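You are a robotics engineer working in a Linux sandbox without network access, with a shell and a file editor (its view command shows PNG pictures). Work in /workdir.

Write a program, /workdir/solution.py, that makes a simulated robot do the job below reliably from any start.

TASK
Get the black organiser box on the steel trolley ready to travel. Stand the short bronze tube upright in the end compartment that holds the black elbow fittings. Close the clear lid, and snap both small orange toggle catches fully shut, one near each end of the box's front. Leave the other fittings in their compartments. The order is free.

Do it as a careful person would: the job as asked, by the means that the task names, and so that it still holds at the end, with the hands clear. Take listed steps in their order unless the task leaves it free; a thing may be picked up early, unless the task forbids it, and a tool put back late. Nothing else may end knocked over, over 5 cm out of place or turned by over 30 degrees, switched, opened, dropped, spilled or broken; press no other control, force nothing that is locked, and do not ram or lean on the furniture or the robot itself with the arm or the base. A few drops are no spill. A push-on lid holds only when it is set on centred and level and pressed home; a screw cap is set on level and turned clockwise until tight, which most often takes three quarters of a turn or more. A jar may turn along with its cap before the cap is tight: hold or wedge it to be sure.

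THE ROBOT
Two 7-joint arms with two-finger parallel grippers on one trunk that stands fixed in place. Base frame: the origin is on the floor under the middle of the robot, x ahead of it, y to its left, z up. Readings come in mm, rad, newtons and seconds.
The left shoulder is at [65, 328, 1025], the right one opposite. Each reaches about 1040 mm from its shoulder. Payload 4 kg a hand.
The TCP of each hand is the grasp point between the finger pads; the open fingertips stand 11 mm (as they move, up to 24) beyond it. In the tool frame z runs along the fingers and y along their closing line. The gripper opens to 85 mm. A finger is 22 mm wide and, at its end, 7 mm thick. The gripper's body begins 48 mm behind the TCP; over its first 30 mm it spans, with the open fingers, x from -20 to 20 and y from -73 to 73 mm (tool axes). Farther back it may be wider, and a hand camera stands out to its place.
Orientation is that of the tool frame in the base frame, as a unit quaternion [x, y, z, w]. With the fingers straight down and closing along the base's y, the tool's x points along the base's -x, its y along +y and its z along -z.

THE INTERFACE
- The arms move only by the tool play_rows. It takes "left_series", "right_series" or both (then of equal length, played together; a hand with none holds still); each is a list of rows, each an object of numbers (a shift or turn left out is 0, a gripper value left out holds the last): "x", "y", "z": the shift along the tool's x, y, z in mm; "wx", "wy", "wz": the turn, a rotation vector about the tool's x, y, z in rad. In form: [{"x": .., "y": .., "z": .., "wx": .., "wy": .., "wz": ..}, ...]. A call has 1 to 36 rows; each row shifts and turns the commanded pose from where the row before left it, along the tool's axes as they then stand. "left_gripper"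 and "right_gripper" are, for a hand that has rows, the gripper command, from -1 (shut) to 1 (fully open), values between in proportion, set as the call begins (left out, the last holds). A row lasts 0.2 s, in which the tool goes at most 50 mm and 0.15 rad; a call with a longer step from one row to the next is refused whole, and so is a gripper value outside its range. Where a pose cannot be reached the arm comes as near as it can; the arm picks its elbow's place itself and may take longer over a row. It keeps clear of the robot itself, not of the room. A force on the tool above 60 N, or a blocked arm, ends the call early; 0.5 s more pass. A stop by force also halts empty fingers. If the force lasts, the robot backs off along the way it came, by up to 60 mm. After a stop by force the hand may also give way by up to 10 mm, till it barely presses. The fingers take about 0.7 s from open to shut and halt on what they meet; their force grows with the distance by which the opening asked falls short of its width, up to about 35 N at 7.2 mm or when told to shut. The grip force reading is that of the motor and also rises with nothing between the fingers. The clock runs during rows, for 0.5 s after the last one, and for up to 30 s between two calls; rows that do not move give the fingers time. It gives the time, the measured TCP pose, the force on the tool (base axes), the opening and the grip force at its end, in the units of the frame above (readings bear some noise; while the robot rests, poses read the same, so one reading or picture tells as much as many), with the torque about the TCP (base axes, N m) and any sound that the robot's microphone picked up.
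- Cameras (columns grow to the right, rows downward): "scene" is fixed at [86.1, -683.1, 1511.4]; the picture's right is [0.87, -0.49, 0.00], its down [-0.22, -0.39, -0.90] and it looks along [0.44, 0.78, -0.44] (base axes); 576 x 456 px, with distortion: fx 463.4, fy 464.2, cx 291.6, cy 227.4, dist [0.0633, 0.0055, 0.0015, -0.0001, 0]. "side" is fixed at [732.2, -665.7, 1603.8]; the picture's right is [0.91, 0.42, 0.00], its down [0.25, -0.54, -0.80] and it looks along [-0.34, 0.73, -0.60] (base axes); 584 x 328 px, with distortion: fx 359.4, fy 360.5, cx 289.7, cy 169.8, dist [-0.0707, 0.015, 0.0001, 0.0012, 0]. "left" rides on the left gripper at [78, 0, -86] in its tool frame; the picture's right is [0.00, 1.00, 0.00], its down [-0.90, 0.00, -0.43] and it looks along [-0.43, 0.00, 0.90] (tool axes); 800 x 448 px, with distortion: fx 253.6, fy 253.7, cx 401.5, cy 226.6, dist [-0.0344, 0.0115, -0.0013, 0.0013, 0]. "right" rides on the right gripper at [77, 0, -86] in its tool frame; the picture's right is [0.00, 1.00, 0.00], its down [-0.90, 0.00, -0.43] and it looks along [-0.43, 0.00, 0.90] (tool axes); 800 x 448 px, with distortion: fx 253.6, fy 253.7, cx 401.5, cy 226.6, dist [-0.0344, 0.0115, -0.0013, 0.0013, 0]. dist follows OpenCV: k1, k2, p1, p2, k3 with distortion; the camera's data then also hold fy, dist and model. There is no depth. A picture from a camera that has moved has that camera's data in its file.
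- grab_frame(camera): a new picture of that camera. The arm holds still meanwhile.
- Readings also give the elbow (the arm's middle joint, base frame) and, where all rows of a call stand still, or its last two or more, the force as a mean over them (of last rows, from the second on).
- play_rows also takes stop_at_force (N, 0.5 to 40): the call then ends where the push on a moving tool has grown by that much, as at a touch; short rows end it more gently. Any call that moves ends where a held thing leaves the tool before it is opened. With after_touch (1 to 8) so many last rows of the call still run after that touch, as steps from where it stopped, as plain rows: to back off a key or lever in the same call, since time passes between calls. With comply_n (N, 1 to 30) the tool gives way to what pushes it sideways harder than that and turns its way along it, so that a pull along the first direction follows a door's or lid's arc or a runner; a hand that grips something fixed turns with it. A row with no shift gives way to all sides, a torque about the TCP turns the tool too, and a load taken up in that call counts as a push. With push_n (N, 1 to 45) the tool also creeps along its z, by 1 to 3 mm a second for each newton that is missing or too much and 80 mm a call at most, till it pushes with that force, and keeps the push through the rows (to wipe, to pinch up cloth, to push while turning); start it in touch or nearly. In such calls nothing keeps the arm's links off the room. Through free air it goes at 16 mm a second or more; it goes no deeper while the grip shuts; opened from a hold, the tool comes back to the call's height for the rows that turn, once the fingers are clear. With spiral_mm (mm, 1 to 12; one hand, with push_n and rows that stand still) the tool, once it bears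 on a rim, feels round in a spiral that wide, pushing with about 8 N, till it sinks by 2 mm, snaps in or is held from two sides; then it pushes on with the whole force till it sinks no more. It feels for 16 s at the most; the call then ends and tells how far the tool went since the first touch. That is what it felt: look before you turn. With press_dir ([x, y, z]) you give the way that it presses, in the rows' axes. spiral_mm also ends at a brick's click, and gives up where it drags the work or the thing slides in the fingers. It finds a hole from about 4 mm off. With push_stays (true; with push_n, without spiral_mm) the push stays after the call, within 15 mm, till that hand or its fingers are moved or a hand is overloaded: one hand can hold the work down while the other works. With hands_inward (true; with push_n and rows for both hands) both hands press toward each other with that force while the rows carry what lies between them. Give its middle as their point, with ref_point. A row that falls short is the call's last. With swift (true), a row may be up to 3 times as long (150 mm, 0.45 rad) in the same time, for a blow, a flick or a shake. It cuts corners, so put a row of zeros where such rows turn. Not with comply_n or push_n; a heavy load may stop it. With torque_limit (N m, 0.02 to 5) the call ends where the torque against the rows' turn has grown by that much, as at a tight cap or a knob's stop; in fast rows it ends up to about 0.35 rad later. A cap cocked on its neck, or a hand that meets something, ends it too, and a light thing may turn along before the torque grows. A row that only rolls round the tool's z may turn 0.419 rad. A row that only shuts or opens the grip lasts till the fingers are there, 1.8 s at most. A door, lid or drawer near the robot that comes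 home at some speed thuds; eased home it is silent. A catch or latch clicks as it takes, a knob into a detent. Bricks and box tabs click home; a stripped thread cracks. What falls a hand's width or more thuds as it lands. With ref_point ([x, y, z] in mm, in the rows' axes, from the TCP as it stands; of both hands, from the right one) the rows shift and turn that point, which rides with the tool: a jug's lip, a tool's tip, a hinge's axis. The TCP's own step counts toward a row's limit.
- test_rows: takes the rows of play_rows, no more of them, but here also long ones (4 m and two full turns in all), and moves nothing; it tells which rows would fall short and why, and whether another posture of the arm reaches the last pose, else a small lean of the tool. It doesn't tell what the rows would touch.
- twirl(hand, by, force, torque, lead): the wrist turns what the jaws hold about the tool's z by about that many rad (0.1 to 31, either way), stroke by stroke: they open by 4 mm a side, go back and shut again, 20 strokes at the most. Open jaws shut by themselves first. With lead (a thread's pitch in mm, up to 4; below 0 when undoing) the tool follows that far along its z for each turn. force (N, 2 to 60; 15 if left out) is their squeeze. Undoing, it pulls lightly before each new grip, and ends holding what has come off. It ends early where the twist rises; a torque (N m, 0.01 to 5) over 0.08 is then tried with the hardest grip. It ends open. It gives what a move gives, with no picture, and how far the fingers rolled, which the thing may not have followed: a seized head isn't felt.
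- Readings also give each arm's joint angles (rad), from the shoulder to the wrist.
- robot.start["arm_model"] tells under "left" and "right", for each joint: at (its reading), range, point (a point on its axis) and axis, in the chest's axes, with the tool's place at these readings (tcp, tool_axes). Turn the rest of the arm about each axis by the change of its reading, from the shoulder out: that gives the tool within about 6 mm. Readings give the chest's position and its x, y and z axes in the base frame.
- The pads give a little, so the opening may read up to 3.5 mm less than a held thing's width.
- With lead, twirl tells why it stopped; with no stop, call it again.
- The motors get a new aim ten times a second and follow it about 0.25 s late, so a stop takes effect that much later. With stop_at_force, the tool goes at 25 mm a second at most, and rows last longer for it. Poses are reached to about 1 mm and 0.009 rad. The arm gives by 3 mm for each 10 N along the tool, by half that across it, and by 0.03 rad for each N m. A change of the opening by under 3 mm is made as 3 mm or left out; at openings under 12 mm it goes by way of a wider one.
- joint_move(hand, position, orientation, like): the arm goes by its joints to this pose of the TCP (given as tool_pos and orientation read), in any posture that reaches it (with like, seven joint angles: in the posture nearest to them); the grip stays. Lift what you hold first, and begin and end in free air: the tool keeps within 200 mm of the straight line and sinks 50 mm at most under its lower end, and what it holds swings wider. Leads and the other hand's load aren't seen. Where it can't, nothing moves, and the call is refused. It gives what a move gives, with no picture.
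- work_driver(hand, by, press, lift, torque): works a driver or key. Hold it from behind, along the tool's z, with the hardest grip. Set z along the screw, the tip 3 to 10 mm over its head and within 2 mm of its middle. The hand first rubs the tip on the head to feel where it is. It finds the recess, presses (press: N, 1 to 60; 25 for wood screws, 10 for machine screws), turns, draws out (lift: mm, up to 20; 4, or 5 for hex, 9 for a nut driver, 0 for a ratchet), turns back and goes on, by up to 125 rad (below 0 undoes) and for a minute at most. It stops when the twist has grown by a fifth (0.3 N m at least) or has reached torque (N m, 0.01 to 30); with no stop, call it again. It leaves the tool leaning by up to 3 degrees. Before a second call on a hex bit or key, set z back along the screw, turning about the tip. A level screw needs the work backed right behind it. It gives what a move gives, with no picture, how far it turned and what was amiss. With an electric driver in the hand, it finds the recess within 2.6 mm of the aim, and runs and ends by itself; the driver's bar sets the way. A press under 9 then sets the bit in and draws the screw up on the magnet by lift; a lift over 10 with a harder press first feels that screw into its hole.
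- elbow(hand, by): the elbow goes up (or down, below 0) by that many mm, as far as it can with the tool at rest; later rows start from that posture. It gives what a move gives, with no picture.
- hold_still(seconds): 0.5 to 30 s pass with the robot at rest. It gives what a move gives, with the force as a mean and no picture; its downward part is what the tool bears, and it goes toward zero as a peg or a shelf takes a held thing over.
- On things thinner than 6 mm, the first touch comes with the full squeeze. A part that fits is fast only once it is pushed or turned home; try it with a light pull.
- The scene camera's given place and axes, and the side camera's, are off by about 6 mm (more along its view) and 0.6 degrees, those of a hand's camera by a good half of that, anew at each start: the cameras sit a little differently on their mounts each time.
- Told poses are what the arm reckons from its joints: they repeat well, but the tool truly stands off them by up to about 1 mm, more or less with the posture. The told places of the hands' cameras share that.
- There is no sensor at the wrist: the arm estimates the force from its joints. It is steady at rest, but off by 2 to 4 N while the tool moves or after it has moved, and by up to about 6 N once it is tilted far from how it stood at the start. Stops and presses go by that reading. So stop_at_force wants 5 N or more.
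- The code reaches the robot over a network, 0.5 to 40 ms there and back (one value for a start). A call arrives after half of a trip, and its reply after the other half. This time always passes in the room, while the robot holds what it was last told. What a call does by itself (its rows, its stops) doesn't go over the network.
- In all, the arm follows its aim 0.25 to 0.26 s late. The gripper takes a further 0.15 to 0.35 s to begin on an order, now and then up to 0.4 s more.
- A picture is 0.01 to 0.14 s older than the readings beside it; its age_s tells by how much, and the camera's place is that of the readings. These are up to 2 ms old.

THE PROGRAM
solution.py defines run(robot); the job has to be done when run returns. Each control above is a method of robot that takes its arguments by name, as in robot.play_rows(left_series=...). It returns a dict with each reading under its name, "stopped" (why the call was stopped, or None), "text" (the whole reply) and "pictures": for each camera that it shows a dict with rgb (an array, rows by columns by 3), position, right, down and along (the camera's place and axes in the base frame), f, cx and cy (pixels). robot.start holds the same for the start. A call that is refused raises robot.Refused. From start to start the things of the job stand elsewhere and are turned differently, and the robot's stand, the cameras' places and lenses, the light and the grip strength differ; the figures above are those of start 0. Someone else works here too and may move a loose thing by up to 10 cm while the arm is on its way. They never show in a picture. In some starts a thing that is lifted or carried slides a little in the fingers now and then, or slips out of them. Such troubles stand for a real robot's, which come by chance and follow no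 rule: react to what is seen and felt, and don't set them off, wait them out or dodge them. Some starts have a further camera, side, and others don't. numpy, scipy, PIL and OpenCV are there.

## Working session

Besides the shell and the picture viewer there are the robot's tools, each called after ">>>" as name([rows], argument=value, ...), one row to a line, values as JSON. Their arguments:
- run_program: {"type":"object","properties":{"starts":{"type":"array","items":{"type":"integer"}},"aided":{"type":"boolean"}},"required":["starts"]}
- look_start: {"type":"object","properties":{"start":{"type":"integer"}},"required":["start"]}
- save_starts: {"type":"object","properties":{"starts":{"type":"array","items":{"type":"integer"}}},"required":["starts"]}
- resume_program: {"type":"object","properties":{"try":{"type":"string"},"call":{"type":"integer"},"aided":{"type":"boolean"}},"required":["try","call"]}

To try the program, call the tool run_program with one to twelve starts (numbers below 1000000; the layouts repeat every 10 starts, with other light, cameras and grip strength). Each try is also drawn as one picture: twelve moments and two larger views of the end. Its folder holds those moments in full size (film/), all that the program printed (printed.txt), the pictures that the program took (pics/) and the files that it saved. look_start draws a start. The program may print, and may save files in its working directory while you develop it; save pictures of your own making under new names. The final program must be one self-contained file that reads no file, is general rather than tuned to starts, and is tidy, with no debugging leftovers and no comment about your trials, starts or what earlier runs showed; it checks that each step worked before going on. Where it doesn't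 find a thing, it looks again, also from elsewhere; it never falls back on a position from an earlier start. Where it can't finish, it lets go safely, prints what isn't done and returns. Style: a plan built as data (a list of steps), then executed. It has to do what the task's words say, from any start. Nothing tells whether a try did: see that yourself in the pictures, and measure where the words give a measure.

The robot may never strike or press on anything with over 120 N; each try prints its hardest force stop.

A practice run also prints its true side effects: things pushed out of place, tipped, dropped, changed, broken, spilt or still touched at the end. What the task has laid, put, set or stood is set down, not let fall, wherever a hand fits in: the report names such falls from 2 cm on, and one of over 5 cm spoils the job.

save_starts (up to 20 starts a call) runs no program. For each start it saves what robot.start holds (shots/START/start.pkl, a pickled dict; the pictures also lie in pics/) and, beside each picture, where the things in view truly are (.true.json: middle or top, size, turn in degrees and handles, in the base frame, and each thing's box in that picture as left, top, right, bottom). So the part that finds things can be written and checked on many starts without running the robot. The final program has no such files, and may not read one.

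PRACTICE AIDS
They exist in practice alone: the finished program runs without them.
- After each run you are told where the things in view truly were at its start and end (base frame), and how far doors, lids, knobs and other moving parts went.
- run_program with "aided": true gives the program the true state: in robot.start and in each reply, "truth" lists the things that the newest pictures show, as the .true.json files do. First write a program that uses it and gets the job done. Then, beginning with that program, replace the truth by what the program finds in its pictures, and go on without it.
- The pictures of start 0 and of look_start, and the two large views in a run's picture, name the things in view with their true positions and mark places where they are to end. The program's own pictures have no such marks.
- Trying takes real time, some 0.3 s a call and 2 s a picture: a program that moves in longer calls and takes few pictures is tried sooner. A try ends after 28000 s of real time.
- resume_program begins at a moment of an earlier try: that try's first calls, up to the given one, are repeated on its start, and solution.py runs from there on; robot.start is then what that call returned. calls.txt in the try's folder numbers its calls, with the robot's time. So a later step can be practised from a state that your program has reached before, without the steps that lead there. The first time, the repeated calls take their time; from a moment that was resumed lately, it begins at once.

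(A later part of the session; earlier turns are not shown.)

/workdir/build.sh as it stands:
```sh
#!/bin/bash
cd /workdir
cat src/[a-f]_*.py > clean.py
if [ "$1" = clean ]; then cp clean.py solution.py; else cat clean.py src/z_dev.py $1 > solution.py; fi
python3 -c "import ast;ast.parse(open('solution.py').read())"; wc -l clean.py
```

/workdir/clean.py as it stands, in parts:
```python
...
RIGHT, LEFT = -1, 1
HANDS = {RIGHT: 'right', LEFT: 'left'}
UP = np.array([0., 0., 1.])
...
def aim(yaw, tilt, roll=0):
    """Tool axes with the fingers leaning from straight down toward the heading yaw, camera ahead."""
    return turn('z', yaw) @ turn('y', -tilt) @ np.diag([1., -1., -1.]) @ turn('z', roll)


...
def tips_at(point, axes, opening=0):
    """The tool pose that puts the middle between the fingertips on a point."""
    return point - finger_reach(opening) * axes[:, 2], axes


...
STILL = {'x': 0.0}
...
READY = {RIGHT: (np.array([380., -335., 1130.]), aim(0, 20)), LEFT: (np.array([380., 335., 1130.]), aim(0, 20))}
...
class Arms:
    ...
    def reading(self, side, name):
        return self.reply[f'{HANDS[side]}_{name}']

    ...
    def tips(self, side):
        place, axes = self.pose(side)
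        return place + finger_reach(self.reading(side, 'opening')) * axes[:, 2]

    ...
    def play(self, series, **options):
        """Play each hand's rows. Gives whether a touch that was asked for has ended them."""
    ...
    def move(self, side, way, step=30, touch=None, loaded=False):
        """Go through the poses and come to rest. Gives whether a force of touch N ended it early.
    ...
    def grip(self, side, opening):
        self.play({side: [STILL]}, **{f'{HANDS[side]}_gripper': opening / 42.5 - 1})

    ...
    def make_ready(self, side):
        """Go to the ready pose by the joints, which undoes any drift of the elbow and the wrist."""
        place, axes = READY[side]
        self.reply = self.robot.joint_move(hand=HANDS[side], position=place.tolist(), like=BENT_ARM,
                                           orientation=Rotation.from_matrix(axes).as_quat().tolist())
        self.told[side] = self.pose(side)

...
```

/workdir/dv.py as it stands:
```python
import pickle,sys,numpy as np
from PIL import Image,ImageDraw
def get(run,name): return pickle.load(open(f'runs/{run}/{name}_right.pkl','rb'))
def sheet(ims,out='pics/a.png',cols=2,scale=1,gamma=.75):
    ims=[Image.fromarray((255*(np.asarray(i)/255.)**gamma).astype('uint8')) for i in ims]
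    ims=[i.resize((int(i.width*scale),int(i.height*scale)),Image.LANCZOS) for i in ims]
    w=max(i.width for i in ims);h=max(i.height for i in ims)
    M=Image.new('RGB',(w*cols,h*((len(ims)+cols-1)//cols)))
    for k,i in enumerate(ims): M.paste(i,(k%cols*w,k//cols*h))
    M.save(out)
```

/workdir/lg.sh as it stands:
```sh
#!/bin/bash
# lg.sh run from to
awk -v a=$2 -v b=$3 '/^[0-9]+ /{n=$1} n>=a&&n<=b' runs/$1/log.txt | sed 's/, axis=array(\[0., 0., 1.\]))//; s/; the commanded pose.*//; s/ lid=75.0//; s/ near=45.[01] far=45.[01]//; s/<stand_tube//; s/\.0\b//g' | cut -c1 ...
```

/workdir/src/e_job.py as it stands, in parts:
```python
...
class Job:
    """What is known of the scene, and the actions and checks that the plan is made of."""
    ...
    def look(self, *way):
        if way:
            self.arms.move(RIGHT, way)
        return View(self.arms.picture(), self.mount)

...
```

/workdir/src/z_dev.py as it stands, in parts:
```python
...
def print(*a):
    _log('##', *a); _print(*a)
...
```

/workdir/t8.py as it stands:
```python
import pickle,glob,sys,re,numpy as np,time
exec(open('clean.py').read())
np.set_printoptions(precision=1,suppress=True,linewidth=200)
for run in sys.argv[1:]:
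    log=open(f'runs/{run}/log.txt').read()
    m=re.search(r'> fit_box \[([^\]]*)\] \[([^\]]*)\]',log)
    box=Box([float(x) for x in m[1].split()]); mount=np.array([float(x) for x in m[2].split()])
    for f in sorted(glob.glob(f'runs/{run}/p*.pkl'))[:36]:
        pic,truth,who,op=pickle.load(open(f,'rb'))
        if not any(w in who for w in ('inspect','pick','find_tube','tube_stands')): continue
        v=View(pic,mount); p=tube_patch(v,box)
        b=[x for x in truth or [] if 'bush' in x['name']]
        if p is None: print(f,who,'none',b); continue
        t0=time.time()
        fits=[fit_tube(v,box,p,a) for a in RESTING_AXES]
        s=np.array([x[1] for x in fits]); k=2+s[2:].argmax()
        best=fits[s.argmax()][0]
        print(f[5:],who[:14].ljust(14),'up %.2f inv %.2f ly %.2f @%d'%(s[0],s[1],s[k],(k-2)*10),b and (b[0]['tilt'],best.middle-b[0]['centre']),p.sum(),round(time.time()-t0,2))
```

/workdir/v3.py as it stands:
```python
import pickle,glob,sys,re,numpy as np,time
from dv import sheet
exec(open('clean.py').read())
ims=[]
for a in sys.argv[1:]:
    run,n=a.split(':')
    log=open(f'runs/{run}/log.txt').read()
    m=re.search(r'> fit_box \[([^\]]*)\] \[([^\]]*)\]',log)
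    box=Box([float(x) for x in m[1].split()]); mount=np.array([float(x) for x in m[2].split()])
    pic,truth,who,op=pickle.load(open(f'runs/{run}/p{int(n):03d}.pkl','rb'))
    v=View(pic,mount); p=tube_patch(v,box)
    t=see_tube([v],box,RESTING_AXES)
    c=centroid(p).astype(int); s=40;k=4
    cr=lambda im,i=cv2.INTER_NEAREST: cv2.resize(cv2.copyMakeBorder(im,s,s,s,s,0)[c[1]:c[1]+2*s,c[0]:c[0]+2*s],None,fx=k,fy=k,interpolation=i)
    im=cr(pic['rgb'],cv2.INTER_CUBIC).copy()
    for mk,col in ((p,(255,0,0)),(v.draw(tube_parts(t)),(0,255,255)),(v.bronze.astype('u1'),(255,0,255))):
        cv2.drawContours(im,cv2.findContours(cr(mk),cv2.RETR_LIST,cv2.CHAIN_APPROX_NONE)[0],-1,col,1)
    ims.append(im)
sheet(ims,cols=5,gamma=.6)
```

```bash
cd /workdir; ./lg.sh 010_start1 22 135 200 | grep -v 'withdraw\|get_ready\|guess_box\|locate_box' | sed 's/ box=(.*//'
```

```text
22 PIC find_tube bush=([541, 224, 931], 135, 0)
   > see_tube [541.6 225.3 928.5] polar 0 dir 0
23 TEST reaches<route<look_at_tube<inspect_tube every row is in reach
24 t=41.9 look_at_tube<inspect_tube r [461.8, 190.3, 1042.2] F=[1.3, -0.2, -1.2] o=85.3 j=[0.9, 0.5, -0.4, 1.4, 0.9, 0.8, -1.3] 
25 PIC look_at_tube<inspect_tube bush=([541, 224, 931], 135, 0)
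   > see_tube [541.7 225.3 928.5] polar 0 dir 0
26 TEST reaches<route<look_at_tube<inspect_tube every row is in reach
27 t=43.6 look_at_tube<inspect_tube r [511.5, 213.1, 1007] F=[0.8, -0.8, 1.2] o=85.3 j=[0.9, 0.7, -0.3, 1.3, 0.9, 0.8, -1.2] 
28 PIC look_at_tube<inspect_tube bush=([541, 224, 931], 135, 0)
   > see_tube [541.  225.3 928.5] polar 0 dir 0
29 TEST reaches<route<choose<g every row is in reach
   > choose (-1, 'yaw', -22, 'tilt', 40, 'room', np.float64(12.8), 'strain', np.float64(0.96))
   > free_spot [ 48. -98.   4.]
30 t=47.4 grip<pick_tube r [512.7, 213.2, 1007.1] F=[-0.3, 1.6, 2.6] o=40.3 j=[0.9, 0.7, -0.3, 1.3, 0.9, 0.8, -1.2] 
31 TEST reaches<route<travel<pick_tube every row is in reach
32 t=49.9 travel<pick_tube r [529.5, 229.7, 1011] F=[1.5, -0.5, -0.3] o=40.3 j=[1.1, 1.1, -0.1, 0.3, 0.8, 1.7, -1.4] 
33 t=52.6 pick_tube r [529.5, 230.3, 979.5] F=[0, -0.9, -0.3] o=40.3 j=[1.1, 1.1, -0.1, 0.4, 0.8, 1.6, -1.5] 
34 PIC pick_tube bush=([541, 224, 931], 135, 0)
   > see_tube [541.6 225.  928.5] polar 0 dir 0
35 t=53.9 pick_tube r [530.4, 229.2, 978.8] F=[1, 0.9, 0.7] o=40.3 j=[1.1, 1.1, -0.1, 0.4, 0.8, 1.6, -1.5] 
36 t=56.4 pick_tube r [529.2, 229.7, 948.5] F=[-2.6, 1.6, -0.5] o=40.3 j=[1.1, 1.1, -0.1, 0.5, 0.8, 1.5, -1.6] 
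37 PIC pick_tube bush=([541, 224, 931], 135, 0)
   > see_tube [541.5 224.8 928.5] polar 0 dir 0
38 t=57.6 pick_tube r [530, 229.8, 948.5] F=[0.6, 1.4, -0.4] o=40.3 j=[1.1, 1.1, -0.1, 0.5, 0.8, 1.5, -1.6] 
39 t=58.7 grip<pick_tube r [529.9, 229.7, 949.7] F=[-0.2, -1.3, 3.1] o=23 j=[1.1, 1.1, -0.1, 0.5, 0.8, 1.5, -1.6] 
40 t=60.7 pick_tube r [528.7, 229.3, 1011.5] F=[-0.6, -0.4, -1.6] o=23 j=[1.1, 1.1, -0.1, 0.3, 0.8, 1.7, -1.4] 
41 TEST reaches<route<travel<put_in_box every row is in reach
42 t=65.9 travel<put_in_box r [521.7, -83.3, 1010.6] F=[0.3, 0.3, -0.4] o=23 j=[0.7, 0.3, -0.1, 1.9, 0.9, 0.7, -1.6] 
43 PIC put_in_box bush=([538, -86, 992], 166, 1)
   > fit_box [574.5  10.  917.5  -6.6  43.3  43.2] [-2.1 -0.2  8.5 -0.1  0.  -0. ] 0.84
44 TEST reaches<route<travel<put_in_box every row is in reach
45 t=67.8 travel<put_in_box r [568.6, -89.6, 1011.3] F=[-0.1, 1.1, -1.6] o=23 j=[0.6, 0.4, -0.1, 1.8, 0.9, 0.7, -1.5] 
46 t=69.8 set_down<put_in_box r [597.7, -91.6, 982.5] F=[-0.2, -0.3, 0.1] o=23 j=[0.6, 0.4, -0.1, 1.8, 1, 0.6, -1.5] 
47 t=71.7 set_down<put_in_box r [596.2, -92, 962.6] F=[0, 1.3, -0.5] o=23 j=[0.6, 0.5, -0.1, 1.8, 1, 0.6, -1.6] 
48 t=74.2 set_down<put_in_box r [597.5, -92.1, 953.8] F=[-1.7, -1.3, 4.3] o=23 j=[0.6, 0.5, -0, 1.8, 1.1, 0.6, -1.6] 
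49 t=75.6 grip<set_down<put_in_box r [597.4, -92.2, 953.8] F=[-0.8, -0.7, 0.1] o=34.6 j=[0.6, 0.5, -0, 1.8, 1.1, 0.6, -1.6] 
50 t=77.9 set_down<put_in_box r [568.2, -89.3, 1007.7] F=[-0.5, -0.5, 1] o=33.8 j=[0.6, 0.4, -0.1, 1.8, 0.9, 0.7, -1.5] 
51 t=79.6 grip<tube_stands r [568.2, -89.3, 1007.7] F=[-0.5, -0.6, 1] o=85.3 j=[0.6, 0.4, -0.1, 1.8, 0.9, 0.7, -1.5] 
52 t=81.8 look_into<tube_stands r [426.7, -80.2, 1078] F=[0.2, -0.4, -2] o=85.3 j=[0.6, 0.1, -0.3, 1.7, 0.5, 1.1, -1.2] 
53 PIC look_into<tube_stands bush=([614, -95, 935], 166, 0)
   > see_tube [615.4 -94.2 932.5] polar 0 dir 0
54 TEST reaches<route<look_at_tube<inspect_tube<tube_stands every row is in reach
55 t=83.7 look_at_tube<inspect_tube<tube_stands r [528.9, -106.3, 1045] F=[0.8, -1.1, -1.5] o=85.3 j=[0.5, 0.2, -0.2, 1.9, 0.7, 0.5, -1] 
56 PIC look_at_tube<inspect_tube<tube_stands bush=([614, -95, 935], 166, 0)
   > see_tube [615.2 -93.4 932.5] polar 0 dir 0
57 TEST reaches<route<look_at_tube<inspect_tube<tube_stands every row is in reach
58 t=85.3 look_at_tube<inspect_tube<tube_stands r [583.5, -98.6, 1011.4] F=[-0.2, -0.8, -0.2] o=85.3 j=[0.5, 0.3, -0.1, 1.9, 0.8, 0.4, -1] 
59 PIC look_at_tube<inspect_tube<tube_stands bush=([614, -95, 935], 166, 0)
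   > see_tube [611.6 -93.7 932.5] polar 180 dir -180
## stand the tube in it: the check failed
   > fit_box [573.2   9.4 917.5  -6.6  43.3  43.4] [-2.1 -0.2  8.5 -0.1  0.  -0. ] 0.75
70 t=106.1 look_into r [427.9, -79.7, 1077.6] F=[-1, 0, -1.1] o=85.3 j=[0, 0.2, -1, 1.7, 0.7, 1.2, -1.3] 
71 PIC look_into bush=([614, -95, 935], 166, 0)
72 t=109.1 find_tube r [444, 195.4, 1118.8] F=[0.9, 1.6, -1] o=85.3 j=[0.8, 0.7, -0.9, 1.1, 1.1, 1.4, -1.3] 
73 PIC find_tube bush=([614, -95, 935], 166, 0)
   > see_tube [613.7 -98.  932.5] polar 0 dir 0
74 TEST reaches<route<look_at_tube<inspect_tube every row is in reach
75 t=112.4 look_at_tube<inspect_tube r [527.3, -110.4, 1044.7] F=[0.5, 0.3, 0] o=85.3 j=[-0.2, 0.3, -1, 1.9, 1, 0.7, -1.3] 
76 PIC look_at_tube<inspect_tube bush=([614, -95, 935], 166, 0)
   > see_tube [615.2 -93.3 932.5] polar 0 dir 0
77 TEST reaches<route<look_at_tube<inspect_tube every row is in reach
78 t=114 look_at_tube<inspect_tube r [583.6, -97.6, 1010.7] F=[-0.7, 1.3, 0] o=85.3 j=[-0.1, 0.4, -0.9, 1.8, 1.2, 0.7, -1.4] 
79 PIC look_at_tube<inspect_tube bush=([614, -95, 935], 166, 0)
   > see_tube [612.  -93.5 932.5] polar 180 dir -180
82 TEST reaches<route<choose<g<turn_up every row is in reach
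   > choose (-1, 'yaw', 165, 'tilt', -25, 'room', np.float64(4.5), 'strain', np.float64(0.73))
83 t=121.7 grip<pick_tube<turn_up r [379.8, -335.2, 1130.3] F=[-0.4, 0.6, -2.2] o=40 j=[-0, -0.2, -0, 1.8, -0, 1.2, 0] 
84 TEST reaches<route<travel<pick_tube<turn_up every row is in reach
85 t=127.7 travel<pick_tube<turn_up r [604.7, -92.1, 1013.3] F=[0.6, -0.6, -1.1] o=40 j=[0.3, 0.5, -0.4, 1.4, 0.7, 1.1, 1.9] 
86 t=130.2 pick_tube<turn_up r [603.8, -90.2, 983.9] F=[-0.5, -0.9, 0.4] o=40 j=[0.3, 0.6, -0.4, 1.4, 0.7, 1, 1.9] 
87 t=131.3 pick_tube<turn_up r [603.9, -92.5, 983.5] F=[-0.7, 1, 0.1] o=40 j=[0.3, 0.6, -0.4, 1.4, 0.7, 1, 1.9] 
88 t=133.9 pick_tube<turn_up r [604.1, -90.8, 953.5] F=[-0.5, 0.7, 1.4] o=40 j=[0.3, 0.6, -0.4, 1.5, 0.7, 0.9, 1.8] 
89 t=135 pick_tube<turn_up r [604, -91.8, 953.9] F=[0.8, 0.2, 0.5] o=40 j=[0.3, 0.6, -0.4, 1.5, 0.7, 0.9, 1.8] 
90 t=136.1 grip<pick_tube<turn_up r [604, -91.7, 953.8] F=[0.8, 0.2, 0.4] o=24.5 j=[0.3, 0.6, -0.4, 1.5, 0.7, 0.9, 1.8] 
91 t=138.1 pick_tube<turn_up r [603.7, -91.5, 1014.7] F=[0, -0.3, -1.2] o=24.5 j=[0.3, 0.5, -0.4, 1.4, 0.7, 1.1, 1.9] 
92 TEST reaches<route<choose<g<put_on_bench<turn_up every row is in reach
   > choose (-1, 'yaw', 0, 'tilt', 55, 'room', np.float64(10.4), 'strain', np.float64(0.88))
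93 TEST reaches<route<travel<put_on_bench<turn_up every row is in reach
94 t=144.2 travel<put_on_bench<turn_up r [581, 253.4, 1004] F=[0.8, 1.1, -1] o=21.6 j=[1.4, 1, 0.6, 0.9, 0.5, 0.9, -1.3] 
95 t=146 set_down<put_on_bench<turn_up r [581.4, 252.9, 972.1] F=[0.3, 0, 1.1] o=21.6 j=[1.4, 1, 0.6, 1, 0.5, 0.8, -1.4] 
96 t=148.1 set_down<put_on_bench<turn_up r [581.8, 252.9, 953] F=[1.6, -0.5, 1.6] o=21.6 j=[1.4, 1, 0.6, 1, 0.5, 0.8, -1.4] 
97 t=149.9 set_down<put_on_bench<turn_up r [582.2, 252.5, 953] F=[-0.8, -0.4, 2.3] o=21.6 j=[1.4, 1, 0.6, 1, 0.5, 0.8, -1.4] ["stopped in row 6 (right hand): the force on the tool changed by as much a
98 t=151 grip<set_down<put_on_bench<turn_up r [582.3, 252.4, 952.8] F=[-1.3, -0.5, 1.2] o=40 j=[1.4, 1, 0.6, 1, 0.5, 0.8, -1.4] 
99 t=153.2 set_down<put_on_bench<turn_up r [581.9, 252.8, 1007] F=[-1.2, 0.7, -1.4] o=40 j=[1.4, 1, 0.6, 0.9, 0.5, 0.9, -1.3] 
## stand the tube in it: it had to be turned up or brought into the open first
   > fit_box [573.1   9.4 917.5  -6.6  43.1  43.1] [-2.1 -0.2  8.5 -0.1  0.  -0. ] 0.76
110 t=178.9 look_into r [427, -79.2, 1077] F=[-1.6, 0.4, 0] o=85.3 j=[0, 0.2, -1, 1.7, 0.7, 1.2, -1.4] 
111 PIC look_into bush=([590, 247, 931], -111, 100)
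112 t=181.9 find_tube r [443.9, 194.7, 1117.7] F=[0.4, -0.4, -1.2] o=85.3 j=[0.7, 0.7, -0.9, 1.1, 1.1, 1.4, -1.3] 
113 PIC find_tube bush=([590, 247, 931], -111, 100)
   > see_tube [593.8 248.5 928.5] polar 0 dir 0
114 TEST reaches<route<look_at_tube<inspect_tube every row is in reach
115 t=183.8 look_at_tube<inspect_tube r [513.5, 214.4, 1041.7] F=[0.5, -0.5, 0.5] o=85.3 j=[0.6, 0.8, -0.9, 1.2, 1.2, 1.1, -1.3] 
116 PIC look_at_tube<inspect_tube bush=([590, 247, 931], -111, 100)
   > see_tube [592.9 248.7 928.5] polar 0 dir 0
117 TEST reaches<route<look_at_tube<inspect_tube every row is in reach
118 t=185.5 look_at_tube<inspect_tube r [563.8, 235, 1006.8] F=[1.3, -1.3, 1.3] o=85.3 j=[0.6, 0.9, -0.8, 1.1, 1.3, 1, -1.2] 
119 PIC look_at_tube<inspect_tube bush=([590, 247, 931], -111, 100)
   > see_tube [588.9 248.4 930.2] polar 100 dir 170
122 TEST reaches<route<choose<g<turn_up every row is in reach
   > choose (1, 'yaw', 2, 'tilt', 55, 'room', np.float64(6), 'strain', np.float64(0.39))
123 t=195.6 grip<pick_tube<turn_up l [299.7, 479.9, 1130.8] F=[-0.1, -1.2, 2.3] o=40 j=[-0.2, -0.1, 0.3, 1.7, 0, 1.6, 0.2] 
124 TEST reaches<route<travel<pick_tube<turn_up every row is in reach
125 t=200.7 travel<pick_tube<turn_up l [573.9, 248.3, 1005.8] F=[0.6, 1.5, 3.5] o=40 j=[-0.2, 0.3, -0.7, 2.3, 2.1, 0.6, -2.3] 
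126 t=203.3 pick_tube<turn_up l [572.6, 247.8, 976.4] F=[0.4, 1.3, 4.2] o=40 j=[-0.2, 0.4, -0.7, 2.3, 2.2, 0.7, -2.5] 
127 t=204.4 pick_tube<turn_up l [572.5, 247.6, 975.3] F=[0.3, 0.3, 3.6] o=40 j=[-0.2, 0.4, -0.7, 2.3, 2.2, 0.7, -2.4] 
128 t=206.9 pick_tube<turn_up l [572.6, 247.2, 946.4] F=[-0.4, -0.1, 3.2] o=40 j=[-0.2, 0.5, -0.7, 2.4, 2.3, 0.8, -2.5] 
129 t=208.1 pick_tube<turn_up l [572.8, 248.5, 946.6] F=[-0.2, 0.7, 2.9] o=40 j=[-0.2, 0.5, -0.7, 2.4, 2.3, 0.8, -2.5] 
130 t=209.2 grip<pick_tube<turn_up l [572.8, 248.5, 948.9] F=[-1.4, 1.5, 7.9] o=22.3 j=[-0.2, 0.5, -0.7, 2.4, 2.3, 0.8, -2.5] 
131 t=210.1 pick_tube<turn_up l [573, 247.8, 975.3] F=[0.4, 1.2, 2.4] o=0 j=[-0.2, 0.4, -0.7, 2.3, 2.2, 0.7, -2.4] ['stopped in row 3 (left hand): the held thing left the tool
## stand the tube in it: stopped in row 3 (left hand): the held thing left the tool
```

```bash
cd /workdir; ./lg.sh 010_start3 34 85 230 | grep -v 'guess_box\|locate_box' | sed 's/ box=(.*//'
```

```text
34 PIC pick_tube bush=([568, 205, 931], -116, 0)
   > see_tube [568.8 204.6 929.8] polar 0 dir 0
35 t=54.9 pick_tube r [557.9, 198.2, 980.3] F=[-1.2, -1.5, 1.7] o=40 j=[0.9, 0.7, -0, 1.4, 0.5, 0.5, -0.8] 
36 t=57.5 pick_tube r [558.2, 198.6, 950.4] F=[-1.8, -1.1, 1.7] o=40 j=[0.9, 0.7, 0, 1.4, 0.6, 0.4, -0.8] 
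37 PIC pick_tube bush=([568, 205, 931], -116, 0)
   > see_tube [568.9 204.6 929.8] polar 0 dir 0
38 t=58.6 pick_tube r [558.1, 198.3, 949.6] F=[-1.8, 0.3, 0.4] o=40 j=[0.9, 0.7, 0, 1.4, 0.6, 0.4, -0.8] 
39 t=59.8 grip<pick_tube r [558.1, 198.2, 949.6] F=[-2.2, 0.6, 1.3] o=26.5 j=[0.9, 0.7, 0, 1.4, 0.6, 0.4, -0.8] 
40 t=61.7 pick_tube r [558.3, 198.2, 1013.1] F=[-0.8, -1.7, -1.5] o=26.5 j=[0.9, 0.6, -0.1, 1.3, 0.5, 0.6, -0.7] 
41 TEST reaches<route<travel<put_in_box every row is in reach
42 t=66 travel<put_in_box r [547.8, -83.9, 1011.6] F=[-2.4, -0.9, 0.9] o=0 j=[0.9, 0.3, 0.3, 1.9, 0.7, 0.4, -1] ['stopped in row 20 (right hand): the held thing left the tool
## stand the tube in it: stopped in row 20 (right hand): the held thing left the tool
43 t=70.2 withdraw<get_ready r [380.1, -335.3, 1129.6] F=[-2.1, -1.5, -0.6] o=0 j=[1.1, -0.4, 0.7, 1.9, 0.4, 1.3, -0.5] 
44 t=73.8 make_ready<withdraw<get_ready r [380, -335.2, 1130] F=[-3.7, -1.2, -0.4] o=0 j=[-0, -0.2, -0, 1.8, -0, 1.2, 0] 
45 t=76.4 withdraw<get_ready l [380.4, 334.3, 1129.4] F=[0.3, -0.1, 1.2] o=85.1 j=[-0, -0.2, -0, 1.9, -0, 1.2, 0] 
46 t=77.1 make_ready<withdraw<get_ready l [380.3, 334.6, 1129.5] F=[0.2, -0.3, 1.4] o=85.1 j=[-0, -0.2, -0, 1.9, -0, 1.2, 0] 
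47 t=79.2 get_ready l [299.7, 480.3, 1131.2] F=[0.4, -1.3, -1.2] o=85.1 j=[-0.2, -0.1, 0.3, 1.7, 0, 1.6, 0.2] 
48 t=81 grip<get_ready r [380.1, -335.2, 1130.5] F=[-1.9, -2.9, 0.2] o=85.1 j=[-0, -0.2, 0, 1.8, -0, 1.2, 0] 
   > fit_box [584.3 -70.  918.8   0.3  42.9  42.9] [-1.7  1.6 -1.7 -0.1 -0.1 -0.1] 0.76
53 t=87.4 look_into r [450.1, -175.6, 1079.5] F=[-3.1, -0.5, -1.4] o=85.1 j=[-0.4, 0, -0.9, 1.9, 0.3, 0.9, -0.7] 
54 PIC look_into bush=([563, -60, 935], -139, 0)
55 t=90.4 find_tube r [432.3, 99.5, 1118.5] F=[-1.7, -2.8, -1.5] o=85.1 j=[0.4, 0.4, -1, 1.5, 0.9, 1.2, -1.2] 
56 PIC find_tube bush=([563, -60, 935], -139, 0)
   > see_tube [565.8 -61.2 933.8] polar 0 dir 0
57 TEST reaches<route<look_at_tube<inspect_tube every row is in reach
58 t=92.9 look_at_tube<inspect_tube r [482.1, -84.8, 1047.7] F=[-1.7, -0.2, 0.1] o=85.1 j=[-0.2, 0.2, -1, 2, 0.9, 0.6, -1.1] 
59 PIC look_at_tube<inspect_tube bush=([563, -60, 935], -139, 0)
   > see_tube [564.9 -60.2 933.8] polar 0 dir 0
60 TEST reaches<route<look_at_tube<inspect_tube every row is in reach
61 t=94.5 look_at_tube<inspect_tube r [534.3, -68.5, 1012.6] F=[-2.2, -0.7, -0.1] o=85.1 j=[-0, 0.3, -0.8, 2, 1.2, 0.6, -1.4] 
62 PIC look_at_tube<inspect_tube bush=([563, -60, 935], -139, 0)
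   > see_tube [561.7 -61.  933.8] polar 180 dir -180
63 t=98.7 withdraw<turn_up r [380, -334.9, 1131.7] F=[-2.1, -2, 1.6] o=85.1 j=[-0, -0.2, -0, 1.8, -0, 1.2, 0] 
64 t=99.5 make_ready<withdraw<turn_up r [380.3, -335, 1129.9] F=[-1.7, 0.5, 0.3] o=85.1 j=[-0, -0.2, -0, 1.8, -0, 1.2, 0] 
65 TEST reaches<route<choose<g<turn_up every row is in reach
   > choose (-1, 'yaw', 180, 'tilt', -25, 'room', np.float64(4.7), 'strain', np.float64(0.67))
66 t=102.1 grip<pick_tube<turn_up r [380.2, -334.8, 1130.1] F=[-1.7, 0.5, 0.3] o=40.3 j=[-0, -0.2, -0, 1.8, -0, 1.2, 0] 
67 TEST reaches<route<travel<pick_tube<turn_up every row is in reach
68 t=109 travel<pick_tube<turn_up r [552.6, -61.3, 1015.7] F=[-1.2, -1.9, 0.4] o=40.3 j=[1.4, 0.7, 1.5, 1.6, -0.8, 1, -3.1] 
69 t=111.5 pick_tube<turn_up r [554.2, -60.6, 985.1] F=[-1.3, -1.8, 1.2] o=40.3 j=[1.4, 0.8, 1.5, 1.7, -0.9, 1, -3] 
70 t=112.7 pick_tube<turn_up r [553.2, -61.6, 985.9] F=[-1.6, -0.8, 0.3] o=40.3 j=[1.4, 0.8, 1.5, 1.6, -0.9, 1.1, -3] 
71 t=115.2 pick_tube<turn_up r [552.9, -60.4, 954.3] F=[-1.8, -1.5, 1.1] o=40.3 j=[1.4, 0.9, 1.5, 1.7, -1, 1, -2.9] 
72 t=116.3 pick_tube<turn_up r [554, -60.6, 955.6] F=[-3.9, -1.7, -0.3] o=40.3 j=[1.4, 0.9, 1.5, 1.7, -1, 1, -2.9] 
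73 t=117.5 grip<pick_tube<turn_up r [553.9, -60.3, 956.6] F=[-1.5, -0.9, 5.1] o=23.2 j=[1.4, 0.9, 1.5, 1.7, -1, 1, -2.9] 
74 t=118.9 pick_tube<turn_up r [552.8, -61.3, 1015.5] F=[-1.7, -2.6, -2.7] o=0 j=[1.4, 0.8, 1.6, 1.6, -0.9, 1.1, -3] ['stopped in row 6 (right hand): the held thing left the tool
## stand the tube in it: stopped in row 6 (right hand): the held thing left the tool
75 t=123.1 withdraw<get_ready r [391.3, -116.3, 1096.3] F=[-2.2, -1.5, 0.8] o=0 j=[1.5, 1.2, 2.6, 1.8, -1.1, 2.1, -3.1] ['right hand out of reach, approached as far as the arm can: row 13 (row 13: joint 6, 7 at its end (1 is at th
## stand the tube in it: the right hand fell short of its aim
76 t=124.2 withdraw<get_ready r [391.1, -118.4, 1096.7] F=[-3, 0.1, 1.6] o=0 j=[1.5, 1.2, 2.6, 1.8, -1.1, 2, -3.1] ['right hand out of reach, approached as far as the arm can: row 3 (row 3: joint 6, 7 at its end (1 is at the shoul
## stand the tube in it: the right hand fell short of its aim
77 t=125.3 withdraw<get_ready r [390.3, -121.2, 1095.6] F=[-1.1, -2.1, 0.9] o=0 j=[1.4, 1.2, 2.6, 1.8, -1.1, 2, -3.1] ['right hand out of reach, approached as far as the arm can: row 3 (row 3: joint 6, 7 at its end (1 is at the sh
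## stand the tube in it: the right hand fell short of its aim
78 t=126.5 withdraw<get_ready r [390.4, -123.9, 1095.5] F=[-2.9, -1.1, 1.1] o=0 j=[1.4, 1.2, 2.6, 1.8, -1.1, 2, -3.1] ['right hand out of reach, approached as far as the arm can: row 3 (row 3: joint 6, 7 at its end (1 is at the sh
## stand the tube in it: the right hand fell short of its aim
79 t=127.6 withdraw<get_ready r [389.9, -126, 1095.5] F=[-2, -0.6, 1] o=0 j=[1.4, 1.2, 2.6, 1.8, -1.1, 2, -3.1] ['right hand out of reach, approached as far as the arm can: row 3 (row 3: joint 6, 7 at its end (1 is at the shoulder
## stand the tube in it: the right hand fell short of its aim
80 t=128.7 withdraw<get_ready r [389.5, -129.1, 1095.5] F=[-2, -1.1, 0.6] o=0 j=[1.4, 1.2, 2.6, 1.8, -1.1, 2, -3.1] ['right hand out of reach, approached as far as the arm can: row 3 (row 3: joint 6, 7 at its end (1 is at the shou
## stand the tube in it: the right hand fell short of its aim
81 t=129.9 withdraw<get_ready r [389.5, -131.1, 1094.8] F=[-1.4, -1, 2.1] o=0 j=[1.4, 1.2, 2.6, 1.9, -1.1, 2, -3.1] ['right hand out of reach, approached as far as the arm can: row 3 (row 3: joint 6, 7 at its end (1 is at the shou
## stand the tube in it: the right hand fell short of its aim
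82 t=131 withdraw<get_ready r [388.8, -134.2, 1095.4] F=[-2.7, 0.3, -0.2] o=0 j=[1.4, 1.2, 2.6, 1.9, -1.1, 2.1, -3.1] ['right hand out of reach, approached as far as the arm can: row 3 (row 3: joint 6, 7 at its end (1 is at the sh
## stand the tube in it: the right hand fell short of its aim
83 t=132.1 withdraw<get_ready r [389.5, -136.1, 1094.2] F=[-2.3, -0.6, 0.3] o=0 j=[1.4, 1.2, 2.6, 1.9, -1.1, 2.1, -3.1] ['right hand out of reach, approached as far as the arm can: row 3 (row 3: joint 6, 7 at its end (1 is at the 
## take the hands clear: the right hand fell short of its aim
84 t=133.2 withdraw<get_ready r [388.8, -138.9, 1094.1] F=[-2.7, -0.1, -0.9] o=0 j=[1.4, 1.2, 2.6, 1.9, -1.1, 2, -3.1] ['right hand out of reach, approached as far as the arm can: row 3 (row 3: joint 6, 7 at its end (1 is at the s
## take the hands clear: the right hand fell short of its aim
85 t=134.4 withdraw<get_ready r [388.8, -140.8, 1094.1] F=[-0.1, -0.2, -0.9] o=0 j=[1.4, 1.2, 2.6, 1.9, -1.1, 2, -3.1] ['right hand out of reach, approached as far as the arm can: row 3 (row 3: joint 6, 7 at its end (1 is at the s
## take the hands clear: the right hand fell short of its aim
## Not done: stand the tube in it; close the lid; snap the right catch; snap the left catch; take the hands clear
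```

```bash
cd /workdir; cat > exp5.py <<'E'
def _run(robot):
    job = Job(robot); A = job.arms
    for hand in HANDS: A.make_ready(hand)
    job.look((np.array([400., 130, 1210]), aim(20, 35)))
    def truth():
        t = [x for x in (A.reply.get('truth') or robot.truth) if 'bush' in x['name']]
        return t and (t[0]['centre'], t[0]['yaw'], t[0]['tilt'])
    c = np.array([x for x in robot.truth if 'bush' in x['name']][0]['centre'], float)
    A.move(RIGHT, [READY[RIGHT]])
    A.grip(LEFT, 24)
    spot = np.array([545., 160., 920.])
    for tilt in (0, 25, 40, 55, -25):
        ax = aim(0 if tilt >= 0 else 90, tilt)
        A.move(LEFT, [tips_at(spot + 75 * UP, ax, 24)])
        A.move(LEFT, [tips_at(spot + 18 * UP, ax, 24)])
        A.move(LEFT, [tips_at(spot - 4 * UP, ax, 24)], step=1.5, touch=7)
        print('tilt', tilt, 'tips', A.tips(LEFT) - spot, 'corner', round(11 * abs(np.sin(np.radians(tilt))), 1), A.reading(LEFT, 'force'), A.reading(LEFT, 'opening'))
        A.move(LEFT, [tips_at(spot + 75 * UP, ax, 24)])
    A.grip(LEFT, 42)
    foot = np.r_[c[:2], 920]
    A.move(LEFT, [tips_at(foot + 75 * UP, aim(0, 0), 24)])
    for yaw, hs in ((0, (19, 16, 12, 8, 5, 3.5, 1.5)), (15, (12, 5, 1.5)), (30, (12, 5, 1.5)), (45, (12, 5, 1.5))):
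        for h in hs:
            A.move(LEFT, [tips_at(foot + h * UP, aim(yaw, 0), 24)], step=10)
            A.move(LEFT, [tips_at(foot + h * UP, aim(yaw, 0), 24)], step=10)
            A.grip(LEFT, 0)
            A.play({LEFT: [STILL] * 2})
            print('yaw', yaw, 'h', h, 'tips', round(A.tips(LEFT)[2] - 920, 1), 'open', A.reading(LEFT, 'opening'), 'grip', A.reading(LEFT, 'finger_force'), A.reading(LEFT, 'force'), truth())
            A.grip(LEFT, 42)
    A.move(LEFT, [tips_at(foot + 75 * UP, aim(0, 0), 24)])
E
./build.sh exp5.py; grep -h -A0 'grip<pick_tube' runs/00[789]*/log.txt runs/010*/log.txt | grep -v 'o=4[0-9]\|o=39' | cut -c1-100 | head -40
```

```text
960 clean.py
--
--
--
--
--
144 t=222.6 grip<pick_tube<stand_tube r [586.7, 229.8, 950.9] F=[0.2, 2.7, -0.2] o=24.7 j=[0.6, 0.9,
--
--
36 t=56.9 grip<pick_tube<stand_tube r [528.9, 229.1, 950.9] F=[-0.4, -2.4, 3.2] o=22.7 j=[1.1, 1.1, 
--
--
--
--
--
--
--
--
--
36 t=58.5 grip<pick_tube<stand_tube r [588.3, 302.6, 950.6] F=[2.9, 0.6, 2.3] o=22.9 j=[1.0, 0.9, -0
--
--
36 t=58.2 grip<pick_tube<stand_tube r [557.8, 198.1, 949.1] F=[-2.3, -0.1, 2.1] o=26.5 j=[0.9, 0.7, 
--
--
66 t=104.8 grip<pick_tube<stand_tube r [561.4, -60.9, 953.2] F=[-0.1, -0.7, 0.8] o=25.9 j=[-0.5, 1.1
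--
--
36 t=59.2 grip<pick_tube<stand_tube r [484.1, 300.4, 951.3] F=[-1.0, 0.4, 0.7] o=23.6 j=[1.1, 1.1, -
--
--
--
60 t=94.2 grip<pick_tube<stand_tube r [490.6, 184.1, 953.8] F=[1.4, -0.9, 0.6] o=22.8 j=[0.8, 0.8, -
--
--
36 t=59.3 grip<pick_tube<stand_tube r [641.2, 115.4, 949.9] F=[2.1, -0.7, 2.2] o=23.2 j=[0.9, 0.7, 0
--
--
39 t=58.7 grip<pick_tube<stand_tube r [529.9, 229.7, 949.7] F=[-0.2, -1.3, 3.1] o=23.0 j=[1.1, 1.1, 
--
--
```

>>> run_program(starts=[0], aided=true)

```text
start 0: the program ran to its end; ended at 169 s after 109 calls; force stops 0; side effects: none; picture: runs/011_start0/film.png
truly, at the start (base frame, mm): bronze bush middle [595.0, 235.0, 931.0], turned 154.0 degrees; organiser box front compartment top [586.0, -230.0, 924.0], turned 0.0 degrees; organiser box lid middle [675.0, -120.0, 1076.0], turned to 75.0 degrees (shut 0.0, open 100.0); near organiser catch middle [459.0, -245.0, 957.0], turned to 45.0 degrees (shut 0.0, open 70.0); far organiser catch middle [459.0, 5.0, 957.0], turned to 45.0 degrees (shut 0.0, open 70.0); six millimetre elbow fitting middle [507.0, -249.0, 932.0], turned -4.0 degrees; six millimetre elbow fitting middle [508.0, -210.0, 932.0], turned 0.0 degrees; six millimetre elbow fitting middle [548.0, -209.0, 932.0], turned 1.0 degrees; six millimetre elbow fitting middle [587.0, -249.0, 932.0], turned 0.0 degrees; slot nut middle [511.0, -154.0, 928.0], turned -5.0 degrees; slot nut middle [541.0, -153.0, 928.0], turned 4.0 degrees; slot nut middle [571.0, -153.0, 928.0], turned 0.0 degrees; organiser box middle [579.0, -120.0, 942.0], turned 0.0 degrees; six millimetre elbow fitting middle [663.0, -251.0, 932.0], turned -2.0 degrees; slot nut middle [630.0, -154.0, 928.0], turned -3.0 degrees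; six millimetre push-in fitting middle [509.0, -44.0, 938.0], turned 2.0 degrees
truly, at the end (base frame, mm): bronze bush middle [595.0, 234.0, 931.0], turned 165.0 degrees; organiser box front compartment top [586.0, -230.0, 924.0], turned 0.0 degrees; organiser box lid middle [675.0, -120.0, 1076.0], turned to 75.0 degrees (shut 0.0, open 100.0); near organiser catch middle [459.0, -245.0, 957.0], turned to 45.0 degrees (shut 0.0, open 70.0); far organiser catch middle [459.0, 5.0, 957.0], turned to 45.0 degrees (shut 0.0, open 70.0); parts tray middle [726.0, 170.0, 935.0], turned -175.0 degrees; six millimetre elbow fitting middle [507.0, -249.0, 932.0], turned -4.0 degrees; six millimetre elbow fitting middle [508.0, -210.0, 932.0], turned 0.0 degrees; six millimetre elbow fitting middle [548.0, -209.0, 932.0], turned 1.0 degrees; six millimetre push-in fitting middle [586.0, -44.0, 938.0], turned -2.0 degrees; six millimetre push-in fitting middle [612.0, -46.0, 938.0], turned -1.0 degrees; six millimetre push-in fitting middle [561.0, -46.0, 938.0], turned 1.0 degrees; six millimetre elbow fitting middle [587.0, -249.0, 932.0], turned 0.0 degrees; six millimetre push-in fitting middle [662.0, -46.0, 938.0], turned 4.0 degrees; slot nut middle [511.0, -154.0, 928.0], turned -5.0 degrees; six millimetre push-in fitting middle [509.0, -44.0, 938.0], turned 2.0 degrees
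truly, parts that move: organiser box lid turns from 0 (shut) to 100 (open) degrees: 75 at the start, 75 to 75 on the way, 75 at the end; near organiser catch turns from 0 (shut) to 70 (open) degrees: 45 at the start, 45 to 45 on the way, 45 at the end; far organiser catch turns from 0 (shut) to 70 (open) degrees: 45 at the start, 45 to 45 on the way, 45 at the end
tilt 0 tips [-0.3  0.2  0.1] corner 0.0 [-1.0, 0.5, 1.1] 23.5
tilt 25 tips [-0.  -0.1  4.6] corner 4.6 [0.0, 2.2, 1.7] 23.5
tilt 40 tips [-0.1 -0.8  7.1] corner 7.1 [0.4, 2.6, 1.8] 23.5
tilt 55 tips [0.3 0.4 9.2] corner 9.0 [-0.5, 2.2, 2.9] 23.5
tilt -25 tips [-0.3  0.1  4.5] corner 4.6 [-0.3, 0.9, 4.0] 23.5
yaw 0 h 19 tips 19.1 open 22.3 grip 35.0 [-0.8, -0.6, -0.6] ([595.0, 234.0, 931.0], 154.0, 0)
yaw 0 h 16 tips 15.6 open 23.5 grip 35.3 [-0.1, 0.7, 0.2] ([595.0, 234.0, 931.0], 154.0, 0)
yaw 0 h 12 tips 11.9 open 25.2 grip 34.9 [0.7, 0.4, 0.6] ([595.0, 234.0, 931.0], 155.0, 0)
yaw 0 h 8 tips 8.4 open 26.9 grip 35.2 [-0.1, -0.2, -0.6] ([595.0, 235.0, 931.0], 155.0, 0)
yaw 0 h 5 tips 5.2 open 28.1 grip 34.4 [-0.3, 0.4, -1.5] ([595.0, 235.0, 931.0], 155.0, 0)
yaw 0 h 3.5 tips 4.2 open 28.3 grip 34.9 [-0.3, -0.6, -1.2] ([595.0, 234.0, 931.0], 155.0, 0)
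yaw 0 h 1.5 tips 1.5 open 29.5 grip 34.5 [0.5, 0.6, -0.6] ([595.0, 234.0, 931.0], 155.0, 0)
yaw 15 h 12 tips 11.4 open 25.2 grip 35.5 [0.1, 0.7, -1.2] ([595.0, 235.0, 931.0], 155.0, 0)
yaw 15 h 5 tips 5.9 open 27.6 grip 34.6 [1.2, 1.7, 1.4] ([595.0, 235.0, 931.0], 155.0, 0)
yaw 15 h 1.5 tips 1.6 open 29.3 grip 35.2 [0.1, 0.2, -0.1] ([595.0, 234.0, 931.0], 155.0, 0)
yaw 30 h 12 tips 11.9 open 22.1 grip 34.8 [0.0, -0.4, -0.6] ([595.0, 235.0, 931.0], 149.0, 0)
yaw 30 h 5 tips 5.3 open 24.5 grip 35.1 [0.3, -0.3, 1.2] ([595.0, 234.0, 931.0], 150.0, 0)
yaw 30 h 1.5 tips 2.4 open 25.2 grip 34.8 [-1.1, 1.3, 2.8] ([595.0, 235.0, 931.0], 150.0, 0)
yaw 45 h 12 tips 13.1 open 21.6 grip 35.0 [-1.0, 1.0, 2.0] ([595.0, 234.0, 931.0], 166.0, 1)
yaw 45 h 5 tips 4.7 open 24.5 grip 34.9 [-0.9, 0.5, -0.3] ([595.0, 235.0, 931.0], 165.0, 0)
yaw 45 h 1.5 tips 1.4 open 25.7 grip 35.1 [-2.0, -0.3, 0.6] ([595.0, 234.0, 931.0], 165.0, 0)
```

```bash
cd /workdir; ./build.sh; python3 v3.py 010_start1:{56,59,116,119,25} 010_start3:{59,62} 009_start3:{56,61} 010_start1:28; python3 t8.py 010_start1 010_start3 010_start9| grep 'look_at' | cut -c1-130
```

```text
960 clean.py
010_start1/p025.pkl look_at_tube<i up 0.98 inv 0.87 ly 0.82 @20 (0, array([ 0.6,  1.4, -2.5])) 773 0.06
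010_start1/p028.pkl look_at_tube<i up 0.97 inv 0.79 ly 0.76 @250 (0, array([-0.1,  1.3, -2.5])) 1106 0.07
010_start1/p056.pkl look_at_tube<i up 0.85 inv 0.90 ly 0.84 @10 (0, array([-4.3,  1.1, -2.5])) 939 0.05
010_start1/p059.pkl look_at_tube<i up 0.87 inv 0.95 ly 0.76 @0 (0, array([-2.4,  1.4, -2.5])) 1319 0.06
010_start1/p076.pkl look_at_tube<i up 0.86 inv 0.90 ly 0.85 @10 (0, array([-4.3,  0.9, -2.5])) 934 0.06
010_start1/p079.pkl look_at_tube<i up 0.86 inv 0.95 ly 0.76 @330 (0, array([-2.1,  1.6, -2.5])) 1336 0.07
010_start1/p116.pkl look_at_tube<i up 0.78 inv 0.74 ly 0.88 @170 (100, array([-1.5,  0.9, -0.8])) 661 0.06
010_start1/p119.pkl look_at_tube<i up 0.74 inv 0.63 ly 0.87 @180 (100, array([-1.1,  1.3, -0.8])) 896 0.06
010_start1/p147.pkl look_at_tube<i up 0.79 inv 0.75 ly 0.88 @170 (100, array([-1.1,  0.4, -0.8])) 655 0.06
010_start1/p150.pkl look_at_tube<i up 0.73 inv 0.63 ly 0.87 @170 (100, array([-1.1,  0.7, -0.8])) 896 0.06
010_start3/p025.pkl look_at_tube<i up 0.95 inv 0.85 ly 0.81 @30 (0, array([ 1.2,  0.4, -1.2])) 702 0.06
010_start3/p028.pkl look_at_tube<i up 0.94 inv 0.77 ly 0.76 @260 (0, array([ 0.9, -0.1, -1.2])) 972 0.06
010_start3/p059.pkl look_at_tube<i up 0.87 inv 0.91 ly 0.84 @10 (0, array([-3.3, -1.5, -1.2])) 847 0.06
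010_start3/p062.pkl look_at_tube<i up 0.87 inv 0.95 ly 0.76 @0 (0, array([-1.2, -0.9, -1.2])) 1183 0.06
010_start9/p025.pkl look_at_tube<i up 0.98 inv 0.88 ly 0.82 @10 (0, array([ 0.4,  1.3, -3. ])) 728 0.06
010_start9/p028.pkl look_at_tube<i up 0.97 inv 0.79 ly 0.76 @190 (0, array([ 0.5,  1. , -3. ])) 997 0.06
010_start9/p056.pkl look_at_tube<i up 0.89 inv 0.93 ly 0.84 @350 (0, array([-4.1,  0.9, -3. ])) 835 0.06
010_start9/p059.pkl look_at_tube<i up 0.89 inv 0.92 ly 0.76 @20 (0, array([-2.2,  0.6, -3. ])) 1172 0.07
010_start9/p076.pkl look_at_tube<i up 0.89 inv 0.92 ly 0.84 @0 (0, array([-4.4,  1.1, -3. ])) 842 0.06
010_start9/p079.pkl look_at_tube<i up 0.90 inv 0.92 ly 0.76 @20 (0, array([-2.3,  0.5, -3. ])) 1165 0.06
010_start9/p116.pkl look_at_tube<i up 0.75 inv 0.73 ly 0.89 @170 (100, array([-1.1,  0.8, -1.3])) 606 0.06
010_start9/p119.pkl look_at_tube<i up 0.73 inv 0.63 ly 0.87 @170 (100, array([-0.7,  0.7, -1.3])) 815 0.06
010_start9/p147.pkl look_at_tube<i up 0.57 inv 0.53 ly 0.69 @250 (100, array([-0.2,  1.2, -1.4])) 436 0.06
010_start9/p150.pkl look_at_tube<i up 0.72 inv 0.63 ly 0.86 @250 (100, array([-0.3,  1.2, -1.4])) 813 0.06
```

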